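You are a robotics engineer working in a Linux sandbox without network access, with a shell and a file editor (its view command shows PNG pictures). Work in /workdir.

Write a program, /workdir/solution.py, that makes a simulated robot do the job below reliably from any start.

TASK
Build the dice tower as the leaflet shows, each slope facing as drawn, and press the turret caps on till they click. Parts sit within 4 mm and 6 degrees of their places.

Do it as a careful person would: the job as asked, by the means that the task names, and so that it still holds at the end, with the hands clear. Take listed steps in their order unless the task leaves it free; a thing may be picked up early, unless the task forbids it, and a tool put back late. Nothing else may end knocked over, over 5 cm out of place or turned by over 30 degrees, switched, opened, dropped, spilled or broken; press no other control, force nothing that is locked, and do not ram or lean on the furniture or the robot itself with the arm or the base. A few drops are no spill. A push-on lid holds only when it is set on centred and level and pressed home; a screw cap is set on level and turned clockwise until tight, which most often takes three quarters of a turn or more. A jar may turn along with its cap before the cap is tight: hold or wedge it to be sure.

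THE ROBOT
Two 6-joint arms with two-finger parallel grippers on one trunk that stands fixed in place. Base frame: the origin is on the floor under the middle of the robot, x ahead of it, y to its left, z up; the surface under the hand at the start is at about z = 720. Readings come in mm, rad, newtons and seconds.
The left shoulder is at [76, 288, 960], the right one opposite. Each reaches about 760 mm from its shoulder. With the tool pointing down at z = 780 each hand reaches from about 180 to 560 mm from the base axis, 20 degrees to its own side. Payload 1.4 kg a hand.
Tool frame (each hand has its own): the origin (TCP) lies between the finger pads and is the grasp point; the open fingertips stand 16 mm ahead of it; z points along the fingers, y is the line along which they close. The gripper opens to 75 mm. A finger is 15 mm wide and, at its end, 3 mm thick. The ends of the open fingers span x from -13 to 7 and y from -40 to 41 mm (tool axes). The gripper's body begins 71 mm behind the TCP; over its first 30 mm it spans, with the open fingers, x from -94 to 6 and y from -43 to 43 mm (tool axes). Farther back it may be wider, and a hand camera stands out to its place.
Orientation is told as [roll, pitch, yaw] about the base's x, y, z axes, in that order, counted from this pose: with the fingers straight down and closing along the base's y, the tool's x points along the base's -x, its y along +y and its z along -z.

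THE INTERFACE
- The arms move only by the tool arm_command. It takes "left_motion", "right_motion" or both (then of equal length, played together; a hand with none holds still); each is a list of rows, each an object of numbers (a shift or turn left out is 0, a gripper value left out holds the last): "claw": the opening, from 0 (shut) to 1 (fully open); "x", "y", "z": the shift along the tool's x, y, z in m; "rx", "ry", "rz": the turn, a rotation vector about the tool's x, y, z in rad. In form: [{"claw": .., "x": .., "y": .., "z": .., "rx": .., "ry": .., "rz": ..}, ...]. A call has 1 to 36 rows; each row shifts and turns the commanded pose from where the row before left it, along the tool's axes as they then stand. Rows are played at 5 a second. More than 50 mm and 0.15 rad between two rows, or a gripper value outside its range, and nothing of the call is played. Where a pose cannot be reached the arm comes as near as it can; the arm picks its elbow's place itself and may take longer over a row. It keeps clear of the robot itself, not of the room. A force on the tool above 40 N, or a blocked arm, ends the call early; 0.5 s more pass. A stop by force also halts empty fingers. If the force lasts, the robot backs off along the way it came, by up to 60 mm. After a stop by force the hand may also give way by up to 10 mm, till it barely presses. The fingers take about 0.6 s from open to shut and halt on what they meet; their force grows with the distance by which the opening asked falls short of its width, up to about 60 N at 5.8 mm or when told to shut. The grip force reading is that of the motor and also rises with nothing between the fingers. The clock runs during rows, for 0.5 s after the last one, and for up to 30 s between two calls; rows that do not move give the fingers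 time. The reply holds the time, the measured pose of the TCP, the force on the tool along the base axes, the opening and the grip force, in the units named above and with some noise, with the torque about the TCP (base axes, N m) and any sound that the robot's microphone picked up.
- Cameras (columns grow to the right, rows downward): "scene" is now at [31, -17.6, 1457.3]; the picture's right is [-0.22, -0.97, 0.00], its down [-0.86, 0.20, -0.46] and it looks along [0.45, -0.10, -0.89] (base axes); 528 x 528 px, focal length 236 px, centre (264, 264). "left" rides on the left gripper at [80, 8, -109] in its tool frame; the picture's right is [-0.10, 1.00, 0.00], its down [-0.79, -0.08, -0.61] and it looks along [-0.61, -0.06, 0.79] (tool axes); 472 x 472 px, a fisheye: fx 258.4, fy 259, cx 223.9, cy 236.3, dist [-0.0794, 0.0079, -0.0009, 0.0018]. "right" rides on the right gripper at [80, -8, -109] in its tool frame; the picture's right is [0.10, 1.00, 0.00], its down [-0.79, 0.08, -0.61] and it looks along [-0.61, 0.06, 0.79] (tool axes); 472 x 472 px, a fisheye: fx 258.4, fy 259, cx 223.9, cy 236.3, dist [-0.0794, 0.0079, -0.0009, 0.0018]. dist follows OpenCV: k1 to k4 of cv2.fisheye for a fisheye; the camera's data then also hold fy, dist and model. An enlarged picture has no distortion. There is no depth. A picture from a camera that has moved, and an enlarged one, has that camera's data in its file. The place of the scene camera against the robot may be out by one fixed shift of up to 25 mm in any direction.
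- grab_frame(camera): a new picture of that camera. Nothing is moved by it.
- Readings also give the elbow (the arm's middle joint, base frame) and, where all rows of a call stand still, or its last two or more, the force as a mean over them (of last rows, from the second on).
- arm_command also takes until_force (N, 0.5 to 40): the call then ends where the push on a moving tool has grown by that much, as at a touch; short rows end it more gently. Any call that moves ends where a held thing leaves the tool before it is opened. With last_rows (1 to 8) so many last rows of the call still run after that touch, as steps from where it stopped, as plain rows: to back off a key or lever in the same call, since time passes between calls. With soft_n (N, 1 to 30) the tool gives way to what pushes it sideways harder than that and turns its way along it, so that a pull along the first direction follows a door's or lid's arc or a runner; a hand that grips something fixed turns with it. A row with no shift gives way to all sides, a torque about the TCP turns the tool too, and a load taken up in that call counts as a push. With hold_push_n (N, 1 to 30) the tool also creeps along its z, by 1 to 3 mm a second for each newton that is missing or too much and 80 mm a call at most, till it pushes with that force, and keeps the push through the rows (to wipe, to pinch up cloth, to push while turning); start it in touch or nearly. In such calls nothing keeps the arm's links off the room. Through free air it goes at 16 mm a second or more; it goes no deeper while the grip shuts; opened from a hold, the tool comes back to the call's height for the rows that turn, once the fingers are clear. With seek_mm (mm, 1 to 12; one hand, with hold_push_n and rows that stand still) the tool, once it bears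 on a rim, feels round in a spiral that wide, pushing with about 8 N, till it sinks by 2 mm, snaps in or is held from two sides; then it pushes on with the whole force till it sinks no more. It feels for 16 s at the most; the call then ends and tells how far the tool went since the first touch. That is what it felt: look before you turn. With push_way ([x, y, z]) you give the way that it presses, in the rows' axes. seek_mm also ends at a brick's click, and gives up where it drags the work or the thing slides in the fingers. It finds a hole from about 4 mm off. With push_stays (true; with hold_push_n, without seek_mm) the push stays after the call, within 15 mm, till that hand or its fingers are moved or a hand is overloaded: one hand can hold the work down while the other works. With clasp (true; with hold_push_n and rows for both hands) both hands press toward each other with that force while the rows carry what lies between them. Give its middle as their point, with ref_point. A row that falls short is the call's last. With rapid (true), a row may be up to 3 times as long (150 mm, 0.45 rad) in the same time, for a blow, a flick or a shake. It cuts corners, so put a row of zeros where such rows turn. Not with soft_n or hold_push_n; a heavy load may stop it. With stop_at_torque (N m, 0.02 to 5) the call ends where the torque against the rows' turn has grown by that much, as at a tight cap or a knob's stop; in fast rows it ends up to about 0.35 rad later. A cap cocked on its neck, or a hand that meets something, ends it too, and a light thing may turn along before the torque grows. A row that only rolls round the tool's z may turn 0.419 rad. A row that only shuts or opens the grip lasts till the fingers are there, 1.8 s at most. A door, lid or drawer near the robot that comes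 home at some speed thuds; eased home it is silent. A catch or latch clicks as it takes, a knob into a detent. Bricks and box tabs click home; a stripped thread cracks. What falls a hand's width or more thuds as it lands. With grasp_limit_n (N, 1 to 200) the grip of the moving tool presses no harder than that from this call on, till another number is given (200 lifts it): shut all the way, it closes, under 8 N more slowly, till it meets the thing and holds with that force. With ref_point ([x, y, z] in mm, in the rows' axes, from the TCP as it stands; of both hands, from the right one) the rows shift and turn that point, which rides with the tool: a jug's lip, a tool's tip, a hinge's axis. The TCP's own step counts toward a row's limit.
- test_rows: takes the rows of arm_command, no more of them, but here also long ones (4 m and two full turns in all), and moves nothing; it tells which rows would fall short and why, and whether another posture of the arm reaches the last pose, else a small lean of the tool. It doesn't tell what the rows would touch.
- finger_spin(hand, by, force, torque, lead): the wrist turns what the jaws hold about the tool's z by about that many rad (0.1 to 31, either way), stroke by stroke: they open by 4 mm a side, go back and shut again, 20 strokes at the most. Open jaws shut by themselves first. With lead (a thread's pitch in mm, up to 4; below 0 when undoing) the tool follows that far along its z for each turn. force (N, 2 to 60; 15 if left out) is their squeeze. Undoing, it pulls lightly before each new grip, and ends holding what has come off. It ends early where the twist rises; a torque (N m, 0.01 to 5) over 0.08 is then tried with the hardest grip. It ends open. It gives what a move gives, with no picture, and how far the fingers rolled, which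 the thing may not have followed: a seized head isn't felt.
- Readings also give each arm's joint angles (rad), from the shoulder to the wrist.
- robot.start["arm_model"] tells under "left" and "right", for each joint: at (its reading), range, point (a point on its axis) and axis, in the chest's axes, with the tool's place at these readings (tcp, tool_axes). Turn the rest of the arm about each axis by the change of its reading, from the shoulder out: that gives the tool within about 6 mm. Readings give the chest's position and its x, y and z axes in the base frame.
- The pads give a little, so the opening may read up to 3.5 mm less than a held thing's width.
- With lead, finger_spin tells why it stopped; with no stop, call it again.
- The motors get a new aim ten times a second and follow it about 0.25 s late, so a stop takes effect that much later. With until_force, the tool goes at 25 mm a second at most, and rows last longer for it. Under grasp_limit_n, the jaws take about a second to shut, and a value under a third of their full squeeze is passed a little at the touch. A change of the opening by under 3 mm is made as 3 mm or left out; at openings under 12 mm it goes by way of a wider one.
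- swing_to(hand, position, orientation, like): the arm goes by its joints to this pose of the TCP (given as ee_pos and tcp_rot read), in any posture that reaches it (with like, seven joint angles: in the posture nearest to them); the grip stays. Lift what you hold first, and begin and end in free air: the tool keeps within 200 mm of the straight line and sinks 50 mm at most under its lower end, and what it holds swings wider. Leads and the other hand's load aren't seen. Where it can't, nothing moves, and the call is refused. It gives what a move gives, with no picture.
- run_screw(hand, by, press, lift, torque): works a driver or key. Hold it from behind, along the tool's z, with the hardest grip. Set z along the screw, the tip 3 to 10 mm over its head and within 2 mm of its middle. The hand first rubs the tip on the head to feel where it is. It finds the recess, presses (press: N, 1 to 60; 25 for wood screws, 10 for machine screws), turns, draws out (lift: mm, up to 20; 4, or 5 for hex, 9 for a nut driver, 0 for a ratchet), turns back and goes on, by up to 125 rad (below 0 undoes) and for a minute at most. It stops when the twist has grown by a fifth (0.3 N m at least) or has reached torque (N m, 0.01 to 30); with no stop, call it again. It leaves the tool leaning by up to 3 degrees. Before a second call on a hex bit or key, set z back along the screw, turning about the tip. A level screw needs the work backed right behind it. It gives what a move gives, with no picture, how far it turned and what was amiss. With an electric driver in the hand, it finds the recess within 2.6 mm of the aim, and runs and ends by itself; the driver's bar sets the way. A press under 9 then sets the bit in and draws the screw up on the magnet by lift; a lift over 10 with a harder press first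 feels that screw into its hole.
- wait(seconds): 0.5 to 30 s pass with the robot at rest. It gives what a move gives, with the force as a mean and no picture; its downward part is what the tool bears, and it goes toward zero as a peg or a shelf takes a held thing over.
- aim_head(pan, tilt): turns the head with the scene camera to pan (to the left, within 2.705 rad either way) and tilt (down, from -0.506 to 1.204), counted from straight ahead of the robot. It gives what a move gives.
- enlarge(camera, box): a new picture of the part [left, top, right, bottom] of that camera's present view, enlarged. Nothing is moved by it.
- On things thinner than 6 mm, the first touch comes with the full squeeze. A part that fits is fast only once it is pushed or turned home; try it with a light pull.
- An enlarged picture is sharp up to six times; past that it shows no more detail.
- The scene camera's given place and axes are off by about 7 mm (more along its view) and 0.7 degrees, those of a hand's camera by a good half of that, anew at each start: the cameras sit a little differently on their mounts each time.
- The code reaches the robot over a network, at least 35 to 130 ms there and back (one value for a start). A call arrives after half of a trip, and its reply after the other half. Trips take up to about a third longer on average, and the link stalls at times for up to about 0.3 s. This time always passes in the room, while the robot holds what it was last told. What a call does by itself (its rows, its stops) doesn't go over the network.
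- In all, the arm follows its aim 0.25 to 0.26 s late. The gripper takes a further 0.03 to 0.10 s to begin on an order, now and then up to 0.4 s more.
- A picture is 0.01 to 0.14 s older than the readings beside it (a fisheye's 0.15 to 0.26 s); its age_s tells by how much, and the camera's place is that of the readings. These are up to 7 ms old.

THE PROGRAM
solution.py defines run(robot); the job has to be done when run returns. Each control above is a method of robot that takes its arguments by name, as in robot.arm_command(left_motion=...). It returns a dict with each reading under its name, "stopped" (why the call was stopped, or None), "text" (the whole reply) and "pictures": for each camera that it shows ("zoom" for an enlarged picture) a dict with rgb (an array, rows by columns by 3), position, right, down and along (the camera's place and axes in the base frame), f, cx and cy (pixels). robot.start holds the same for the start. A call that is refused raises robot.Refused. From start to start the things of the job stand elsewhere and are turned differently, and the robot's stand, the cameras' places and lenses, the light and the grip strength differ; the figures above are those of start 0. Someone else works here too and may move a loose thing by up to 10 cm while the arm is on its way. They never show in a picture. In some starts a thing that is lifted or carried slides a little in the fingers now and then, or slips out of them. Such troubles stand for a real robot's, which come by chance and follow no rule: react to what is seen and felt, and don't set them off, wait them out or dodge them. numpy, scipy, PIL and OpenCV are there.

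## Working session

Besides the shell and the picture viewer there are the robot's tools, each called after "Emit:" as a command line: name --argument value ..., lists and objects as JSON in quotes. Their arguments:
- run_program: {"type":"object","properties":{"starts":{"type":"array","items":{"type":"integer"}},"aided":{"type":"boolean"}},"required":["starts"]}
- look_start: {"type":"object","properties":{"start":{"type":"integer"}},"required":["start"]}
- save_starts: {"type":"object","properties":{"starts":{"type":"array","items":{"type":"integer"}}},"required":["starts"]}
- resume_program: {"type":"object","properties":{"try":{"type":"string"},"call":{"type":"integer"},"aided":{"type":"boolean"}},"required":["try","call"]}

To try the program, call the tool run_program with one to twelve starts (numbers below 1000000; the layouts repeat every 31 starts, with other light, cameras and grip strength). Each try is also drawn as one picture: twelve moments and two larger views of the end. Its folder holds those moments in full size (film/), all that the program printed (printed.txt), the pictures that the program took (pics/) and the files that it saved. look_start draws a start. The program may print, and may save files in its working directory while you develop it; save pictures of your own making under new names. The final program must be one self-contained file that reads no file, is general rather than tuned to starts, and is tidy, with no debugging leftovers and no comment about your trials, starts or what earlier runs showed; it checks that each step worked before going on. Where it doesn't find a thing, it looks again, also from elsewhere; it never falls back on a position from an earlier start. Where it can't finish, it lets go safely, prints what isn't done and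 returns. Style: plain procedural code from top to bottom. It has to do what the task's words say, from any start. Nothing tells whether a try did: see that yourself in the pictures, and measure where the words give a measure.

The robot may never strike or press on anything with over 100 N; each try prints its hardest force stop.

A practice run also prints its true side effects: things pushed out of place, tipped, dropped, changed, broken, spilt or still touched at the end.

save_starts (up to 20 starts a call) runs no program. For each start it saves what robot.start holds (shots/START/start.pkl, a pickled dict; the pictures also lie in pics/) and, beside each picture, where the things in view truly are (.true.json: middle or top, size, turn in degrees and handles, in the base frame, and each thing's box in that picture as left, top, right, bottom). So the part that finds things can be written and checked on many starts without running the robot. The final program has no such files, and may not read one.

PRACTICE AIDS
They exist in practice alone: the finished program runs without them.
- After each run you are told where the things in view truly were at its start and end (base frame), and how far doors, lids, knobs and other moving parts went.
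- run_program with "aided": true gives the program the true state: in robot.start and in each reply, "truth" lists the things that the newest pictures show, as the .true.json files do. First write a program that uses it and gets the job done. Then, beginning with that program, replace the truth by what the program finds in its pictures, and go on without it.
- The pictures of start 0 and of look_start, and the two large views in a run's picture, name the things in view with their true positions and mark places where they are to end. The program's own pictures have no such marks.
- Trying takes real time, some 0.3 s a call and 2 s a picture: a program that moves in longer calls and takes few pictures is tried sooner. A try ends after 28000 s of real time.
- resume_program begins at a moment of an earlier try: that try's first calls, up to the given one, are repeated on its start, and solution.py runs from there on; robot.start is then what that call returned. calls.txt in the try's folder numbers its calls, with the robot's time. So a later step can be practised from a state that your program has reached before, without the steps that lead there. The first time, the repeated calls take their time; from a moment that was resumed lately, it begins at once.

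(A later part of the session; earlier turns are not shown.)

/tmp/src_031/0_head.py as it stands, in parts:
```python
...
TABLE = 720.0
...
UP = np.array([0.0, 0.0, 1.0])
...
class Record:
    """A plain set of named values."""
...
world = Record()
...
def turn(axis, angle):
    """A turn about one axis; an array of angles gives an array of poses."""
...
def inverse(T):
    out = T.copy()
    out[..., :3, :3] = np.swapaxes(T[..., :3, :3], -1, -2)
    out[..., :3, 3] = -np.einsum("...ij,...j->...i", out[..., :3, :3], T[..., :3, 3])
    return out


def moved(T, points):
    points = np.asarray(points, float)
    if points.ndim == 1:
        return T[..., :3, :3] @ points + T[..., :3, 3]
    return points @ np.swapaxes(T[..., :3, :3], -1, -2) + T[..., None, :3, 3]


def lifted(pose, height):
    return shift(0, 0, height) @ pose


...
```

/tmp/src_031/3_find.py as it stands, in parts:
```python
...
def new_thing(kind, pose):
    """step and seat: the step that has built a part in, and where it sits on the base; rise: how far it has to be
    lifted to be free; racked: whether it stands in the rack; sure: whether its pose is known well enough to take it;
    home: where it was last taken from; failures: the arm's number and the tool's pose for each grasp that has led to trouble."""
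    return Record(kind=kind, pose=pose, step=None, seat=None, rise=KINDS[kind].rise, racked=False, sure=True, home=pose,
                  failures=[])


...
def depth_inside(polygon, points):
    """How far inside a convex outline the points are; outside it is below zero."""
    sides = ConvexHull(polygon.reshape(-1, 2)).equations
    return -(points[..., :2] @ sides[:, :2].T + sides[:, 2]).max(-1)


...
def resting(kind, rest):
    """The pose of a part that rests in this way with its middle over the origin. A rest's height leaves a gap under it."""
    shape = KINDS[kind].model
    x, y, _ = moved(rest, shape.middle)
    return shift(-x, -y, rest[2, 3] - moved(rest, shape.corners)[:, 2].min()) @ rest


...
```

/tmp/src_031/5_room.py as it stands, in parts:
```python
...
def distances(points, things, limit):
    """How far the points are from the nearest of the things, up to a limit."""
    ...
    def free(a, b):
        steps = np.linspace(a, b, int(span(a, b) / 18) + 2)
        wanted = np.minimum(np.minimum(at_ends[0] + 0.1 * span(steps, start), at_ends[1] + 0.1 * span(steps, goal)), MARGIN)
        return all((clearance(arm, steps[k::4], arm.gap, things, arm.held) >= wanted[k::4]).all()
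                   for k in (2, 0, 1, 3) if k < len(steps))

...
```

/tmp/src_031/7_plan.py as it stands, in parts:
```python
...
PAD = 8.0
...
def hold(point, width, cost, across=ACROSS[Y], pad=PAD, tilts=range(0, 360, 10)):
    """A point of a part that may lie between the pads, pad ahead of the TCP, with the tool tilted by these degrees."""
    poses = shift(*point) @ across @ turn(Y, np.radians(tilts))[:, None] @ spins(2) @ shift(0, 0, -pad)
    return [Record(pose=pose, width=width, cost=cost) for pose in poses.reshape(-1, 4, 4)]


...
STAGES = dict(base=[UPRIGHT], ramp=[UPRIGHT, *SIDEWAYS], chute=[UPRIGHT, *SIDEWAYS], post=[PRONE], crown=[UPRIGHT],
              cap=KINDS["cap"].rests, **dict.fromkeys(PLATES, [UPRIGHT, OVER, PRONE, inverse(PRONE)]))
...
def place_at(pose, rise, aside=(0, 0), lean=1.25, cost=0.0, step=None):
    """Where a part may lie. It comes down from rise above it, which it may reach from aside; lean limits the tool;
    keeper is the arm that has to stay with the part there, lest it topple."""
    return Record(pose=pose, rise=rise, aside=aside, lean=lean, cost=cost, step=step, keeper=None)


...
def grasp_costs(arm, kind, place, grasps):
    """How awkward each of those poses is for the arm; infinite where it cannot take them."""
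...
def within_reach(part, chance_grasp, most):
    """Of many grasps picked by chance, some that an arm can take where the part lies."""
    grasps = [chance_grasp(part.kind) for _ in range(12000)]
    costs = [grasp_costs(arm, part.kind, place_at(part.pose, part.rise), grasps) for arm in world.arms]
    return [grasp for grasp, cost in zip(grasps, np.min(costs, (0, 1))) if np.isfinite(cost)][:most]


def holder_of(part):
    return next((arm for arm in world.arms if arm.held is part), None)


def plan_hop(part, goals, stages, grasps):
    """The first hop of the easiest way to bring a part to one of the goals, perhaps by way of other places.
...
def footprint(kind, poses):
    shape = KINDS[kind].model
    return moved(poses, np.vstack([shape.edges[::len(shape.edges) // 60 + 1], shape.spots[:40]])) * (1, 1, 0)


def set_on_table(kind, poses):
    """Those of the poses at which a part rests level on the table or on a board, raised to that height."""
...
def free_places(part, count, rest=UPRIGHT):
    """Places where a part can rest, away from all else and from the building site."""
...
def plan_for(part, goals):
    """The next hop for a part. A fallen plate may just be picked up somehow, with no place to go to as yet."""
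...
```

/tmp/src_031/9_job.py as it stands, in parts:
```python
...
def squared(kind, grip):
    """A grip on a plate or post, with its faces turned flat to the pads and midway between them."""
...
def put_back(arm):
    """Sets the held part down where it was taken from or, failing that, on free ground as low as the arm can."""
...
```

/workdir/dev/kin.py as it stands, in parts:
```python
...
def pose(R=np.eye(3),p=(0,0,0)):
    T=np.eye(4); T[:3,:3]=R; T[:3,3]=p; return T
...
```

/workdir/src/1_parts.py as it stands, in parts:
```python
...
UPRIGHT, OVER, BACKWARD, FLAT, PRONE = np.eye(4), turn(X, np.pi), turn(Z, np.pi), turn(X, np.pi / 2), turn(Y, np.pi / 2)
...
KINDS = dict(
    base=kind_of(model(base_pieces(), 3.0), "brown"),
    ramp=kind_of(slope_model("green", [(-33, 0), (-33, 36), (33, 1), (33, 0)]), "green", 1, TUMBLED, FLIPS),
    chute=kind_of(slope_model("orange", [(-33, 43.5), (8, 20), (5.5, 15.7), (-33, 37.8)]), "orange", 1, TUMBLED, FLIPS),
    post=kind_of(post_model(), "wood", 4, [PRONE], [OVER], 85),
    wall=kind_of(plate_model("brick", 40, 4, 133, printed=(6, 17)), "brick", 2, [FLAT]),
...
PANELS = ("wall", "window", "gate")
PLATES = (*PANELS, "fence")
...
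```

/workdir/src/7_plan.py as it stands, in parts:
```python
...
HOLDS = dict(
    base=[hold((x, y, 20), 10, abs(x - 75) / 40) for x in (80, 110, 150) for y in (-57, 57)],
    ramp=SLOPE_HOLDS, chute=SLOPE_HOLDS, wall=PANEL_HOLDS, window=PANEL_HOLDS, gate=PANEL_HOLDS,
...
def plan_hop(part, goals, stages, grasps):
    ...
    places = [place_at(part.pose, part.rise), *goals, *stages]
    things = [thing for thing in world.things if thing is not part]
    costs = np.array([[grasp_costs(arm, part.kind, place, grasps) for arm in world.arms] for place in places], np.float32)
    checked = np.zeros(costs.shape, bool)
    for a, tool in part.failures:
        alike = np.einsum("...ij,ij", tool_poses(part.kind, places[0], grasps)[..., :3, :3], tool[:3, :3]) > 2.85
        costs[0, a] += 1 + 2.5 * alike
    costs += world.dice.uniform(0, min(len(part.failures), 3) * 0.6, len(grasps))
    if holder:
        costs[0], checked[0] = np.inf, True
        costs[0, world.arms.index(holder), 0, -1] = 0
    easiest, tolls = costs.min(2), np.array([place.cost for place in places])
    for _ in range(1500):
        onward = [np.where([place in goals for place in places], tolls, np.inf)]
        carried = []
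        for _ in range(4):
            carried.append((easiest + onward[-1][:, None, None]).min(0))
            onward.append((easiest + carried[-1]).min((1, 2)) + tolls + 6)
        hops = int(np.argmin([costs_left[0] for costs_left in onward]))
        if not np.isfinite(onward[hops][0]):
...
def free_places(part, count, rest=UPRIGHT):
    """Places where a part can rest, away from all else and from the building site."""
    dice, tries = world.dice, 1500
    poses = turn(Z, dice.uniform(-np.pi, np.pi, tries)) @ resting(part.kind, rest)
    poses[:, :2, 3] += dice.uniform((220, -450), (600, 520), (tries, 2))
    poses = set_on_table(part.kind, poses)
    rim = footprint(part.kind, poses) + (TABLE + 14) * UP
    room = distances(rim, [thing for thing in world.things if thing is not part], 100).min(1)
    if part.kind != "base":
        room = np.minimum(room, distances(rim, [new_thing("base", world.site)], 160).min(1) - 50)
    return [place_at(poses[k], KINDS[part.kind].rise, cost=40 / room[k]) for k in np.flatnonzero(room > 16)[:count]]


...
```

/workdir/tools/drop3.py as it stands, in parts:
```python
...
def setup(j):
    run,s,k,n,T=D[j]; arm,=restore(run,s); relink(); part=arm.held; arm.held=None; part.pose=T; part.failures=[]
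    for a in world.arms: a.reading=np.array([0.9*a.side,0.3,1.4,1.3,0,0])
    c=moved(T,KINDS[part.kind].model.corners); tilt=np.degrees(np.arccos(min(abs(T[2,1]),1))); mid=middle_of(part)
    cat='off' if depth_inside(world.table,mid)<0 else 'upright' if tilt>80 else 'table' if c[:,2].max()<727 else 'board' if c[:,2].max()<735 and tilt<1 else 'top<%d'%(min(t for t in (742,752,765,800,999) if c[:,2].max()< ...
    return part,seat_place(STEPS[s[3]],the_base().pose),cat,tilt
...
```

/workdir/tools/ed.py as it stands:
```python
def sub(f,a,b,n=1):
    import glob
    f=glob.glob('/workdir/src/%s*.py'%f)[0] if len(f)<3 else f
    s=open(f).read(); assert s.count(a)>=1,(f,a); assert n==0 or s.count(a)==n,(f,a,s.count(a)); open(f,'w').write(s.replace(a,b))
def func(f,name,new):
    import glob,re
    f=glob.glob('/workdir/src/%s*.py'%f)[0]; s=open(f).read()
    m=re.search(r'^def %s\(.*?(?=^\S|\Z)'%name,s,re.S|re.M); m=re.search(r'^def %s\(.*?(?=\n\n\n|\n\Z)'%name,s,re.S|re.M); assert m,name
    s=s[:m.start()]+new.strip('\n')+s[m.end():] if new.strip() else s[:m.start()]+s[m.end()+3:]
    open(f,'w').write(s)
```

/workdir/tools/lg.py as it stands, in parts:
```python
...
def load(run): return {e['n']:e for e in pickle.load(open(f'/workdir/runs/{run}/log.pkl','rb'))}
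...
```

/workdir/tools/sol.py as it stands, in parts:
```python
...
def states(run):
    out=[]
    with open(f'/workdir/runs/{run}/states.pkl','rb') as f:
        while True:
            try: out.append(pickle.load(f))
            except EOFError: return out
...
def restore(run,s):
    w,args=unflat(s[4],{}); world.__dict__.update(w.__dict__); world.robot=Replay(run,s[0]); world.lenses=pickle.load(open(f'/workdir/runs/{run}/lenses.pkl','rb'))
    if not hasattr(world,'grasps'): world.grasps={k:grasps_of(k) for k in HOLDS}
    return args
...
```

```bash
cd /workdir; cat tools/drop3.py tools/flat.py tools/trial.py tools/ed.py; cat tools/phys.py tools/drop.py
```

```text
from phys import *
from multiprocessing import Pool
D=pickle.load(open('/tmp/drop_%s.pkl'%sys.argv[1],'rb'))
def setup(j):
    run,s,k,n,T=D[j]; arm,=restore(run,s); relink(); part=arm.held; arm.held=None; part.pose=T; part.failures=[]
    for a in world.arms: a.reading=np.array([0.9*a.side,0.3,1.4,1.3,0,0])
    c=moved(T,KINDS[part.kind].model.corners); tilt=np.degrees(np.arccos(min(abs(T[2,1]),1))); mid=middle_of(part)
    cat='off' if depth_inside(world.table,mid)<0 else 'upright' if tilt>80 else 'table' if c[:,2].max()<727 else 'board' if c[:,2].max()<735 and tilt<1 else 'top<%d'%(min(t for t in (742,752,765,800,999) if c[:,2].max()<t))
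    return part,seat_place(STEPS[s[3]],the_base().pose),cat,tilt
def one(j):
    part,seat,cat,tilt=setup(j); t=time.time(); hops=0; res='loop'
    if cat in ('off','table'): return j,cat,tilt,'-',0,0
    for hops in range(7):
        p=plan_for(part,[seat])
        if not p: res='none' if hops==0 else 'stuck'; break
        arm=p.arm
        if not arm.held: arm.held,arm.grip,arm.gap=part,squared(part.kind,inverse(p.tools[0])@part.pose),3.1 if part.kind in PANELS else p.width-1
        if p.place is seat: res='ok'; break
        tool=p.tools[0]
        if p.place and p.place.keeper: tool=p.tools[2]; arm.grip=inverse(tool)@p.place.pose
        part.pose=lifted(tool,55)@arm.grip
        if p.place and not p.place.keeper: arm.held=None; part.pose=p.place.pose
    return j,cat,tilt,res,hops,time.time()-t
if __name__=='__main__':
    R=Pool(2).map(one,range(0,len(D),int(sys.argv[2])),1); pickle.dump(R,open('/tmp/drop3.pkl','wb'))
    for cat in sorted({r[1] for r in R}):
        print(cat,{res:[f'{r[0]}:{r[2]:.0f}' if res!='ok' else r[4] for r in R if r[1]==cat and r[3]==res] for res in sorted({r[3] for r in R if r[1]==cat})})
    print(np.mean([r[3]=='ok' for r in R]),max(r[5] for r in R))
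def lay_down(kind):
    part = all_of(kind)[0]; arm = world.arms[1]; world.site = the_base().pose
    mid = np.array([360, -80, 722.0])
    stand = shift(mid[0], mid[1] - 60, mid[2] - 1)
    a, grasp, start, _, end = plan_hop(part, [place_at(stand, 55)], [], world.grasps[kind])
    take(a, part, grasp, start)
    travel_to(a, lifted(end, 55)); lower_onto(a, stand @ turn(X, -0.25), 80)
    part.pose = shift(mid[0], mid[1] - 60, mid[2]) @ turn(X, -np.pi / 2)
    world.robot.wait(seconds=1)
    look_closely(part)
    return part
def _run(robot):
    set_up(robot); get_bearings()
    if 'resume' not in OPT:
        lay_down('wall'); snap('do_step', []); print('resume at', D.n)
    part = [p for p in all_of('wall') if not p.racked][0]
    exec(open('/workdir/tools/trial.py').read(), globals(), dict(part=part))
def end_trial(part, limit, tilt, push):
    arm = world.arms[1]
    part.pose = settled(part.kind, part.pose, 5)
    grasps = []
    for top in (0, 1):
        out = np.array([0, 0, 2 * top - 1.0]); c = np.array([0, 0, 133 * top])
        up = np.array([0, np.sign(part.pose[2, 1]), 0])
        T = shift(*c - up * 2); T[:3, 2] = -up; T[:3, 0] = -out; T[:3, 1] = np.cross(T[:3, 2], T[:3, 0])
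        grasps.append(T @ turn(Y, tilt) @ shift(-5.6, 0, -16))
    g = max(grasps, key=lambda g: leeway(arm, joints_for(arm, part.pose @ g)) - 0.1 * abs(joints_for(arm, part.pose @ g)[5]))
    set_fingers(arm, 75)
    travel_to(arm, lifted(part.pose @ g, 50)); look_at_part(arm, part, 4, 3)
    way = unit((part.pose @ g)[:3, 0] * (1, 1, 0))
    glide(arm, shift(*-3 * way) @ lifted(part.pose @ g, 5)); look_at_part(arm, part, 2, 2)
    goal = shift(*-2.5 * way) @ lifted(part.pose @ g, 2)
    W = np.array([.3, 1, .5, 40, 5, 40])[:, None] * np.kron(np.eye(2), goal[:3, :3].T)
    line_up(arm, goal, (0, 0, 16), W, 0.4)
    glide(arm, shift(*push * way) @ lifted(hand_pose(arm), -1.5), 2, free=False)
    say('down', fmt(to_step(inverse(part.pose @ g) @ hand_pose(arm)) * (1, 1, 1, 57, 57, 57)), fmt(D.last['right_contact_force']))
    look_at_part(arm, part, 2, 2)
    say('seen', fmt(to_step(inverse(part.pose @ g) @ hand_pose(arm)) * (1, 1, 1, 57, 57, 57)))
    for s in SIGNS: hand_view(arm, moved(hand_pose(arm), (5, 37 * s, 14)), 10)
    note(world.robot.arm_command(right_motion=[dict(claw=0.0)], grasp_limit_n=limit))
    gaps = [arm.gap]
    note(world.robot.wait(seconds=1)); gaps.append(arm.gap)
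    try:
        p0 = hand_pose(arm)
        for a in (0.15, 0.4, 0.7) * (arm.gap > 60):
            glide(arm, shift(*way * 133 * (1 - np.cos(a))) @ lifted(p0, 133 * np.sin(a)), 5, free=False); gaps.append(arm.gap)
    except Trouble as e: say(e)
    head_view(middle_of(part), 130)
    print(limit, tilt, 'gaps', fmt(gaps), vs_truth(part))
    note(world.robot.arm_command(right_motion=[dict(claw=1.0)], grasp_limit_n=200))
    glide(arm, lifted(hand_pose(arm), 50)); look_closely(part)
for limit, tilt, push in ((5, -0.3, 7), (10, -0.3, 7), (20, -0.5, 7)):
    end_trial(part, limit, tilt, push)
def sub(f,a,b,n=1):
    import glob
    f=glob.glob('/workdir/src/%s*.py'%f)[0] if len(f)<3 else f
    s=open(f).read(); assert s.count(a)>=1,(f,a); assert n==0 or s.count(a)==n,(f,a,s.count(a)); open(f,'w').write(s.replace(a,b))
def func(f,name,new):
    import glob,re
    f=glob.glob('/workdir/src/%s*.py'%f)[0]; s=open(f).read()
    m=re.search(r'^def %s\(.*?(?=^\S|\Z)'%name,s,re.S|re.M); m=re.search(r'^def %s\(.*?(?=\n\n\n|\n\Z)'%name,s,re.S|re.M); assert m,name
    s=s[:m.start()]+new.strip('\n')+s[m.end():] if new.strip() else s[:m.start()]+s[m.end()+3:]
    open(f,'w').write(s)
"""My own rough physics model, made of the solids that I measured."""
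from sol import *
import mujoco
def quat(T): return ' '.join('%.7f'%x for x in Rotation.from_matrix(T[:3,:3]).as_quat()[[3,0,1,2]])
def vec(v): return ' '.join('%.6f'%x for x in np.ravel(v))
def scene(static,free,extra='',more='',mu=0.6,kinds=()):
    kinds={t.kind for t in static+free}|set(kinds)
    meshes=''.join(f'<mesh name="{k}{i}" vertex="{vec(p.points/1000)}"/>' for k in kinds for i,p in enumerate(KINDS[k].model.solids))
    geoms=lambda k:''.join(f'<geom type="mesh" mesh="{k}{i}"/>' for i in range(len(KINDS[k].model.solids)))
    tab=world.table.reshape(-1,2); meshes+='<mesh name="table" vertex="%s"/>'%vec([(x/1000,y/1000,z) for x,y in tab for z in (.68,.72)])
    b='<geom type="plane" size="2 2 .1" pos="0 0 .72"/>'
    for i,board in enumerate(world.boards[1:]):
        meshes+=f'<mesh name="board{i}" vertex="{vec([(x/1000,y/1000,z) for x,y in board for z in (.71,.728)])}"/>'; b+=f'<geom type="mesh" mesh="board{i}"/>'
    for t in static: b+=f'<body pos="{vec(t.pose[:3,3]/1000)}" quat="{quat(t.pose)}">{geoms(t.kind)}</body>'
    for i,t in enumerate(free): b+=f'<body name="f{i}" pos="{vec(t.pose[:3,3]/1000)}" quat="{quat(t.pose)}"><freejoint/>{geoms(t.kind)}</body>'
    return mujoco.MjModel.from_xml_string(f'<mujoco><compiler angle="radian"/><option timestep="0.001" cone="elliptic" impratio="10" integrator="implicitfast"/><default><geom density="900" friction="{mu} 0.003 0.00005" condim="6" solref="0.004 1" solimp="0.95 0.99 0.001"/></default><asset>{meshes}</asset><worldbody>{b}{extra}</worldbody>{more}</mujoco>')
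def pose_of(d,name):
    b=d.body(name); T=shift(*b.xpos*1000); T[:3,:3]=b.xmat.reshape(3,3); return T
def fall(m,pose,v,w,secs=2.5):
    d=mujoco.MjData(m); d.qpos[:3]=pose[:3,3]/1000; d.qpos[3:7]=Rotation.from_matrix(pose[:3,:3]).as_quat()[[3,0,1,2]]; d.qvel[:3]=v/1000; d.qvel[3:6]=w
    for k in range(int(secs*10)):
        mujoco.mj_step(m,d,100)
        if k>4 and np.abs(d.qvel[:6]).max()<0.005: break
    return pose_of(d,'f0')
def relink():
    for part in built_in(): part.step=min(STEPS,key=lambda k:(k.kind!=part.kind,length(k.seat[:3,3]-part.seat[:3,3])))
def carries(pattern,kinds):
    """States just after a part has been lifted."""
    for d in sorted(glob.glob('/workdir/runs/'+pattern)):
        run=os.path.basename(d); S=states(run); fresh=False
        for s in S:
            if s[2]=='do_step': fresh=True
            if s[2]=='find_in_fingers' and fresh and STEPS[s[3]].kind in kinds: fresh=False; yield run,s
from phys import *
kinds=sys.argv[1].split(','); rng=np.random.default_rng(0); out=[]
for run,s in carries('031*',kinds):
    arm,=restore(run,s); relink(); part=arm.held; seat=seat_place(STEPS[s[3]],the_base().pose)
    if part.kind not in kinds: continue
    p=plan_hop(part,[seat],[],[])
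    if not p: continue
    goal=joints_near(arm,shift(*seat.aside,seat.rise)@p.tools[1],joints_now(arm)); stops=[joints_now(arm),*route(arm,goal)]
    P=tool_pose(arm,np.vstack([swing(arm,a,b) for a,b in zip(stops,stops[1:])]))@arm.grip
    if len(P)<8: continue
    m=scene([t for t in world.things if t is not part and t.kind not in UNSEEN],[part])
    for k in rng.choice(len(P)-1,4,replace=False):
        st=to_step(inverse(P[k])@P[k+1]); T=fall(m,P[k],(P[k+1]-P[k])[:3,3]*5+rng.normal(size=3)*10,st[3:]*5+rng.normal(size=3)*.5)
        out.append((run,s,k,len(P),T))
print(len(out)); pickle.dump(out,open('/tmp/drop_%s.pkl'%kinds[0],'wb'))
```

```bash
cd /workdir/tools; python3 - <<'E'
from ed import *
sub('7','base=[hold((x, y, 20), 10, abs(x - 75) / 40) for x in (80, 110, 150) for y in (-57, 57)],','base=[hold((x, y, 20), 10, abs(x - 80) / 8) for x in (73, 80, 88) for y in (-57, 57)],')
sub('7','''    return [place_at(poses[k], KINDS[part.kind].rise, cost=40 / room[k]) for k in np.flatnonzero(room > 16)[:count]]''',
'''    brink = (140 - depth_inside(world.table, rim).min(1)).clip(0) / 20
    return [place_at(poses[k], KINDS[part.kind].rise, cost=40 / room[k] + brink[k]) for k in np.flatnonzero(room > 16)[:count]]''')
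sub('7','"""Places where a part can rest, away from all else and from the building site."""','"""Places where a part can rest, away from all else, from the building site and if possible from the table\'s edge."""')
E
cat > basep.py <<'E'
from phys import *
from multiprocessing import Pool
seen={}
for d in sorted(glob.glob('/workdir/runs/0[23]*'),reverse=True):
    run=os.path.basename(d)
    if not os.path.exists(d+'/states.pkl'): continue
    st=int(run.split('start')[1].split('_')[0])%31
    if st not in seen and int(run[:3])>=24: 
        if any(s[2]=='plan_hop' and s[3]==0 for s in states(run)): seen[st]=run
def one(st):
    run=seen[st]; out=[]
    for s in states(run):
        if s[2]=='plan_hop':
            a=restore(run,s)
            if a[0].kind=='base' and not holder_of(a[0]):
                for t in world.things: t.__dict__.setdefault('home',t.pose)
                for pl in a[1]: pl.keeper=None
                t0=time.time(); p=plan_for(a[0],a[1])
                return '%s table x %.0f: '%(run,world.table.reshape(-1,2)[:,0].min())+('None' if not p else '%s hold %s hops %d cpu %.1f'%(p.arm.name,moved(inverse(a[0].pose)@p.tools[0],(0,0,PAD)).round(),len(p.tools)//2,time.time()-t0))
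    return run+' no base move'
for st,r in zip(sorted(seen),Pool(2).map(one,sorted(seen),1)): print(st,r)
E
time python3 basep.py
```

```text
0 030_start62 table x 198: left hold [ 80. -57.  20.] hops 1 cpu 0.3
2 030_start2 table x 250: right hold [ 80. -57.  20.] hops 1 cpu 0.2
5 029_start67 table x 258: right hold [80. 57. 20.] hops 1 cpu 0.4
6 030_start68 table x 210: left hold [ 80. -57.  20.] hops 1 cpu 0.2
7 030_start69 table x 202: left hold [ 80. -57.  20.] hops 1 cpu 0.2
9 030_start71 table x 246: right hold [80. 57. 20.] hops 2 cpu 0.3
10 030_start72 table x 250: right hold [ 80. -57.  20.] hops 1 cpu 0.2
11 029_start73 table x 242: right hold [ 80. -57.  20.] hops 1 cpu 0.2
12 030_start74 table x 170: left hold [ 80. -57.  20.] hops 1 cpu 0.3
13 030_start75 table x 198: right hold [80. 57. 20.] hops 1 cpu 0.2
14 031_start76 table x 242: right hold [80. 57. 20.] hops 1 cpu 0.2
15 030_start77 table x 298: right hold [ 80. -57.  20.] hops 2 cpu 0.2
17 030_start79 table x 302: right hold [ 80. -57.  20.] hops 2 cpu 0.2
18 030_start80 table x 214: right hold [ 80. -57.  20.] hops 1 cpu 0.2
20 031_start20 table x 210: left hold [ 80. -57.  20.] hops 1 cpu 0.2
21 031_start21 table x 302: right hold [ 80. -57.  20.] hops 1 cpu 0.2
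22 031_start22 table x 234: left hold [80. 57. 20.] hops 1 cpu 0.2
23 031_start23 table x 254: right hold [80. 57. 20.] hops 2 cpu 0.2
24 031_start24 table x 262: right hold [ 80. -57.  20.] hops 1 cpu 0.2
25 031_start25 table x 314: right hold [80. 57. 20.] hops 1 cpu 0.1
26 031_start26 table x 222: left hold [ 80. -57.  20.] hops 1 cpu 0.2
27 031_start27 table x 214: left hold [ 80. -57.  20.] hops 1 cpu 0.2
28 031_start28 table x 254: left hold [ 80. -57.  20.] hops 1 cpu 0.2
29 031_start29 table x 258: right hold [ 80. -57.  20.] hops 1 cpu 0.2
30 031_start30 table x 190: right hold [ 80. -57.  20.] hops 1 cpu 0.2
real	0m13.542s
user	0m15.667s
sys	0m0.644s
```

```bash
cd /workdir/tools; ls ../runs | tr '\n' ' '; sed -i 's/glob.glob(.\/workdir\/runs\/0\[23\]\*.)/glob.glob("\/workdir\/runs\/0[123]*")/; s/ and int(run\[:3\])>=24/ and st in (1,3,4,8,16,19)/' basep.py; python3 basep.py; ./s 031_start27 0 140 150 | head -70
```

```text
002_start1 003_start0 004_start11 005_start11 006_start11 006_start2 006_start8 007_start11 008_start3 008_start4 008_start6 009_start11 010_start0 011_start15 011_start2 011_start8 012_start0 012_start1 012_start2 012_start3 012_start4 012_start5 012_start6 012_start7 012_start8 012_start9 013_start0 013_start5 014_start0 014_start1 014_start2 014_start5 015_start0 016_start0 016_start1 016_start2 016_start3 016_start4 016_start5 016_start8 016_start9 017_start10 017_start11 017_start12 017_start13 017_start14 017_start15 017_start16 017_start17 017_start18 017_start19 018_start0 019_start0 020_start10 020_start13 020_start14 020_start15 020_start17 020_start18 021_start0 021_start10 021_start11 021_start12 021_start15 021_start17 021_start18 021_start2 021_start3 021_start4 021_start5 021_start8 022_start10 022_start12 022_start17 022_start2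 022_start32 022_start37 022_start38 022_start40 022_start44 022_start45 022_start47 022_start50 023_start2 023_start47 023_start50 023_start63 023_start65 023_start66 023_start67 023_start68 023_start69 023_start70 023_start71 023_start73 024_start4 025_start33 026_start67 027_start67 028_start67 029_start67 029_start73 030_start2 030_start45 030_start62 030_start68 030_start69 030_start71 030_start72 030_start74 030_start75 030_start77 030_start79 030_start80 031_start20 031_start21 031_start22 031_start23 031_start24 031_start25 031_start26 031_start27 031_start28 031_start29 031_start30 031_start76 1 023_start63 table x 250: right hold [ 80. -57.  20.] hops 1 cpu 0.2
3 023_start65 table x 170: right hold [ 80. -57.  20.] hops 2 cpu 0.2
4 023_start66 table x 170: left hold [ 80. -57.  20.] hops 2 cpu 0.2
8 023_start70 table x 266: right hold [ 80. -57.  20.] hops 1 cpu 0.2
16 023_start47 table x 222: right hold [ 80. -57.  20.] hops 2 cpu 0.2
19 023_start50 table x 254: right hold [80. 57. 20.] hops 1 cpu 0.2
 2 2.6 first_survey 1.00 
 17 30.7 = sight_base True
 19 37.2 = sight_base True
 21 42.1 = sight_base True
 23 45.9 = sight_base True
 25 53.1 = sight_base True
 27 56.6 = sight_base True
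 30 70.2 = sight_base True
 32 74.7 = sight_base True
 34 79.2 = sight_base True
 36 83.1 = sight_base True
 38 91.1 = sight_base True
 40 94.5 = sight_base True
 42 103.8 = calibrate_arms [-3 -0 -1 -45 -1 -29] [-21 2 -1 -16 -11 37]
 48 103.8 = search_table post@[318 -241 728 -10 0] post@[308 -295 728 -10 0] post@[298 -349 728 -10 0] post@[289 -403 728 -10 0] wall@[495 -273 728 -1
 48 103.8 do_step 0
 48 103.8 = plan_hop left grasp[80 -57 20 10] T[485 3 746 40] place[380 -110 720 -13] T[441 -182 746 40] 1 q[-0.48 0.99 1.39 0.40 0.61 0.97][-0.98 1.3
 48 103.8 take left base@[542 78 720 -90 0] 10 T[485 3 746 40] 
 53 131.7 = look_at_part True q 0.80 [1.6 -3.4 -0.5][-0.6 -0.2 -0.1] tilt 0.6
 54 133.6 = line_up 1.14 in 1
 56 135.1 = look_at_part True q 0.79 [-0.3 -0.4 -0.1][-0.0 0.0 0.1] tilt 0.6
 58 138.6 = line_up 0.76 in 2
 60 141.9 = look_at_part True q 0.71 [-0.2 -0.0 -0.0][-0.0 -0.1 -0.2] tilt 0.7
 62 145.3 = line_up 1.00 in 2
 64 148.5 !! {'stopped': 'stopped in row 7 (left hand): the held thing left the tool; the commanded pose is now the measured one', 'stopped in row 7 (
 65 149.3 RAISE take Trouble('the left arm did not get there (stopped in row 7 (left hand): the held thing left the tool; the commanded pose is now th
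 65 149.3 survey 
 73 158.6 find_tower 
 73 158.6 = search_table post@[318 -241 728 -10 0] post@[308 -295 728 -10 0] post@[298 -349 728 -10 0] post@[289 -403 728 -10 0] wall@[495 -273 728 -1
 73 158.6 do_step 0
 73 158.6 = plan_hop right grasp[110 -57 20 10] T[480 -31 748 10] place[380 -110 720 -13] T[476 -190 748 10] 1 q[0.44 0.99 1.34 0.73 -0.16 2.00][0.19 
 73 158.6 take right base@[535 82 720 -89 0] 10 T[480 -31 748 10] 
 77 176.0 = look_at_part True q 0.91 [-3.5 1.3 -0.4][0.2 0.3 0.3] tilt 0.4
 77 176.0 = line_up 1.20 in 0
 79 178.5 = look_at_part True q 0.88 [-0.1 0.2 -0.2][0.0 -0.1 0.1] tilt 0.3
 79 178.5 = line_up 0.87 in 0
 81 180.4 = look_at_part True q 0.85 [0.7 -1.1 0.2][0.1 0.1 -0.2] tilt 0.4
 85 187.0 = line_up 1.46 in 4
 88 191.4 = find_in_fingers True q 0.85 grip [94.7 56.4 73.0 0.1 157.3 0.5]
 88 191.4 RAISE take Replan() 
 88 191.4 do_step 0
 88 191.4 = plan_hop right grasp[112 -57 23 10] T[474 -33 795 9] place[446 -105 720 152] T[371 -1 750 23] 2 q[0.44 0.90 1.31 0.88 -0.15 2.00][1.01 0.8
 88 191.4 set_down right place[446 -105 720 152] 
 91 207.5 = find_in_fingers True q 0.85 grip [56.5 56.6 110.2 0.0 132.3 0.0]
 91 207.5 RAISE set_down Replan() 
 91 207.5 do_step 0
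 91 207.5 = plan_hop None base@[440 -89 743 154 22]
 91 207.5 = plan_hop None base@[440 -89 743 154 22]
 91 207.5 put_back right 
 98 233.0 = line_up 5.32 in 4
 99 235.4 let_go right 55 
 102 240.4 RAISE do_step Replan() 
 102 240.4 do_step 0
 102 240.4 = plan_hop right grasp[110 -57 20 10] T[480 -28 756 13] place[380 -110 720 -13] T[476 -190 748 10] 1 q[0.43 0.97 1.38 0.69 -0.21 1.98][0.19
 102 240.4 take right base@[534 87 736 -88 4] 10 T[480 -28 756 13] 
 106 246.3 = look_at_part True q 0.91 [-0.7 -3.8 -16.0][-3.3 0.7 -0.4] tilt 0.3
 106 246.3 = line_up 2.49 in 0
 108 248.8 = look_at_part True q 0.88 [-0.4 0.3 -0.0][0.0 0.1 0.0] tilt 0.3
 111 253.8 = line_up 1.10 in 3
 113 255.3 = look_at_part True q 0.86 [0.1 0.2 0.0][0.0 -0.0 -0.0] tilt 0.4
 114 257.2 = line_up 0.94 in 1
 117 261.7 = find_in_fingers True q 0.86 grip [87.3 56.5 74.7 0.1 154.5 0.3]
 117 261.7 RAISE take Replan() 
 117 261.7 do_step 0
 117 261.7 = plan_hop right grasp[107 -57 22 10] T[475 -30 797 11] place[561 -9 720 -92] T[500 -117 750 26] 2 q[0.43 0.90 1.31 0.88 -0.18 1.99][0.16 0
 117 261.7 set_down right place[561 -9 720 -92] 
 119 264.8 = find_in_fingers True q 0.86 grip [66.9 56.5 96.2 0.0 140.1 0.3]
 119 264.8 RAISE set_down Replan() 
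 119 264.8 do_step 0
 119 264.8 = plan_hop right grasp[108 -57 24 10] T[498 -123 799 24] place[514 45 720 -72] T[496 -80 751 40] 2 q[0.16 0.85 1.50 0.71 -0.42 1.79][0.18 1
```

```bash
cd /workdir/tools; python3 - <<'E'
from ed import *
sub('9','''        if holder:
            put_back(holder)
''','''        if holder:
            part.failures.append((world.arms.index(holder), part.home @ inverse(holder.grip)))
            put_back(holder)
''')
E
cat > t4.py <<'E'
import sys; sys.argv=['','wall','2']
from drop3 import *
R=pickle.load(open('/tmp/drop3.pkl','rb'))
J=[r[0] for r in R if r[3]=='stuck']
def why(j):
    part,seat,cat,tilt=setup(j); p=plan_for(part,[seat])
    arm=p.arm; arm.held,arm.grip,arm.gap=part,squared(part.kind,inverse(p.tools[0])@part.pose),3.1; part.pose=lifted(p.tools[0],55)@arm.grip
    g=Record(pose=inverse(arm.grip),width=3.1,cost=0.)
    out='%d %s %s %s pad %s dir %s'%(j,part.kind,cat,arm.name,moved(g.pose,(0,0,8)).round(),g.pose[:3,2].round(2))
    for rest in STAGES[part.kind]:
        P=free_places(part,300,rest)
        for q in P: q.keeper=arm
        out+=' %d/%d'%(sum(np.isfinite(grasp_costs(arm,part.kind,q,[g])).any() for q in P),len(P))
    out+=' seat %d'%np.isfinite(grasp_costs(arm,part.kind,seat,world.grasps[part.kind])).sum()
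    return out
for r in Pool(2).map(why,J,1): print(r)
E
time python3 t4.py
```

```text
12 gate top<752 right pad [27.  0. 14.] dir [ 0.25 -0.    0.97] 0/262 36/248 0/140 0/131 seat 70
18 wall top<800 right pad [-33.  -0.  14.] dir [0.79 0.   0.61] 0/134 3/139 13/74 0/73 seat 82
24 window top<765 right pad [-36.   0.  92.] dir [ 0.87 -0.   -0.49] 0/151 0/141 0/75 2/63 seat 86
62 gate top<999 left pad [ 29.  -0. 118.] dir [ 0.21  0.   -0.98] 98/207 0/196 0/124 0/118 seat 0
66 wall top<752 right pad [28.  0.  6.] dir [ 0.42 -0.    0.91] 0/184 7/169 0/96 0/69 seat 100
70 wall top<999 left pad [28.  0. 68.] dir [-0.97 -0.    0.24] 0/196 0/184 32/71 0/93 seat 44
72 window top<800 right pad [21. -0. 14.] dir [0.08 0.   1.  ] 0/163 1/162 0/65 0/69 seat 88
74 window top<800 right pad [-27.  -0.  22.] dir [ 0.98  0.   -0.21] 0/157 0/178 0/76 1/72 seat 88
90 window top<800 left pad [-30.  -0.  83.] dir [ 0.8  0.  -0.6] 0/167 0/170 0/75 37/82 seat 2
94 gate top<999 right pad [ 17.  -0. 121.] dir [ 0.26  0.   -0.97] 0/158 0/168 0/64 0/82 seat 90
102 wall top<765 right pad [-32.  -0.   6.] dir [0.76 0.   0.64] 0/185 51/203 0/95 2/110 seat 88
120 window top<765 right pad [27.  0. 83.] dir [-0.98 -0.    0.18] 0/218 0/209 0/101 5/92 seat 88
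124 gate top<800 right pad [-26.   0. 118.] dir [-0.35 -0.   -0.94] 4/201 0/205 0/116 0/111 seat 148
126 gate top<999 right pad [34.  0.  5.] dir [-0.29 -0.    0.96] 0/224 4/220 0/99 0/94 seat 148
128 wall top<800 right pad [  8.   0. 121.] dir [-0.28 -0.   -0.96] 3/226 0/212 0/91 0/108 seat 68
132 wall top<765 right pad [-25.  -0.  11.] dir [ 0.97  0.   -0.24] 0/214 0/221 0/97 2/89 seat 132
146 wall top<765 right pad [ 7. -0. 16.] dir [0.59 0.   0.81] 0/275 53/276 0/154 0/152 seat 106
156 gate top<800 left pad [-30.   0.  10.] dir [-0.21 -0.    0.98] 0/272 87/272 0/154 0/139 seat 22
166 wall top<765 right pad [-18.  -0.  15.] dir [0.26 0.   0.97] 0/166 6/152 0/73 0/72 seat 92
168 window top<800 right pad [-27.   0.  28.] dir [ 0.98 -0.    0.2 ] 0/157 0/182 2/63 0/72 seat 92
170 window top<765 right pad [-27.   0.  68.] dir [ 0.95 -0.   -0.3 ] 0/157 0/182 0/63 3/72 seat 92
real	1m22.275s
user	2m36.503s
sys	0m1.713s
```

```bash
cd /workdir/tools; python3 - <<'E'
from ed import *
func('7','free_places','''
def free_places(part, count, rest=UPRIGHT, keeper=None):
    """Places where a part can rest, away from all else and if possible from the table's edge.

    They are near the keeper, if an arm is to stay with the part; if not, they leave the building site free.
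    """
    dice, tries = world.dice, 1500
    poses = turn(Z, dice.uniform(-np.pi, np.pi, tries)) @ resting(part.kind, rest)
    middle, wide = (keeper.root[1, 3], 350) if keeper else (35, 485)
    poses[:, :2, 3] += dice.uniform((220, middle - wide), (600, middle + wide), (tries, 2))
    poses = set_on_table(part.kind, poses)
    rim = footprint(part.kind, poses) + (TABLE + (26 if keeper else 14)) * UP
    room = distances(rim, [thing for thing in world.things if thing is not part], 100).min(1)
    if part.kind != "base" and not keeper:
        room = np.minimum(room, distances(rim, [new_thing("base", world.site)], 160).min(1) - 50)
    costs = 40 / room.clip(1) + (140 - depth_inside(world.table, rim).min(1)).clip(0) / 20
    return [place_at(poses[k], KINDS[part.kind].rise, cost=costs[k], keeper=keeper) for k in np.flatnonzero(room > 16)[:count]]
''')
func('7','place_at','''
def place_at(pose, rise, aside=(0, 0), lean=1.25, cost=0.0, step=None, keeper=None):
    """Where a part may lie. It comes down from rise above it, which it may reach from aside; lean limits the tool;
    keeper is the arm that has to stay with the part there, lest it topple."""
    return Record(pose=pose, rise=rise, aside=aside, lean=lean, cost=cost, step=step, keeper=keeper)
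''')
func('7','stages_for','''
def stages_for(part):
    """Places to set a part down on its way. A slope or post that stands upright is kept so.

    A panel is left alone only on its long edge, and only if it has to change hands.
    """
    keep_upright = part.racked or part.kind in ("ramp", "chute", "post") and part.pose[2, 2] > 0.9 and not holder_of(part)
    rests = [rest for rest in STAGES[part.kind] if rest is UPRIGHT or not keep_upright]
    if part.kind not in PANELS:
        return [place for rest in rests for place in free_places(part, 50, rest)]
    alone = [place for rest in rests[2:] for place in free_places(part, 30, rest)]
    for place in alone:
        place.cost += 20
    return alone + [place for rest, arm in product(rests, world.arms) for place in free_places(part, 35, rest, arm)]
''')
func('7','plan_for','''
def pick_up_plan(part):
    """A hop that just picks a loose plate up somehow, with no place to go to as yet; or None."""
    grasps = within_reach(part, rim_grasp, 1200) if part.kind in PLATES and not holder_of(part) else []
    plan = plan_hop(part, [place_at(part.pose, part.rise)], [], grasps) if grasps else None
    if plan:
        plan.place = None
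    return plan


def plan_for(part, goals):
    """The next hop for a part, or None."""
    usual, fallen = world.grasps[part.kind], abs(part.pose[2, 1]) > 0.3
    return (fallen and pick_up_plan(part) or plan_hop(part, goals, stages_for(part), usual)
            or plan_hop(part, goals, stages_for(part), usual + within_reach(part, odd_grasp, 500))
            or (None if fallen else pick_up_plan(part)))
''')
E
time python3 drop3.py wall 2
```

```text
board {'none': ['60:0']}
off {'-': ['84:0', '118:0', '138:0']}
table {'-': ['10:0', '20:0', '26:0', '28:0', '32:0', '34:0', '42:0', '46:0', '52:0', '54:0', '68:0', '76:0', '82:0', '134:0', '136:0', '140:0', '148:0', '152:0', '158:0']}
top<742 {'none': ['30:4', '36:4', '86:4', '88:4', '92:4', '96:5', '98:4', '142:3', '164:4']}
top<752 {'none': ['154:9', '160:7'], 'ok': [4, 4, 5, 4]}
top<765 {'none': ['64:6', '122:4'], 'ok': [1, 3, 3, 3, 2, 4, 4, 2, 4, 4, 3, 4, 4, 2, 4, 3]}
top<800 {'none': ['56:14', '58:30'], 'ok': [3, 2, 3, 3, 4, 3, 3, 4, 3, 2, 2, 4, 3]}
top<999 {'ok': [3, 2, 3, 4, 2, 3, 3, 4, 2, 2, 2]}
upright {'ok': [0, 0, 0, 0, 0, 0]}
0.5681818181818182 65.72166085243225
real	8m24.626s
user	16m14.045s
sys	0m16.237s
```

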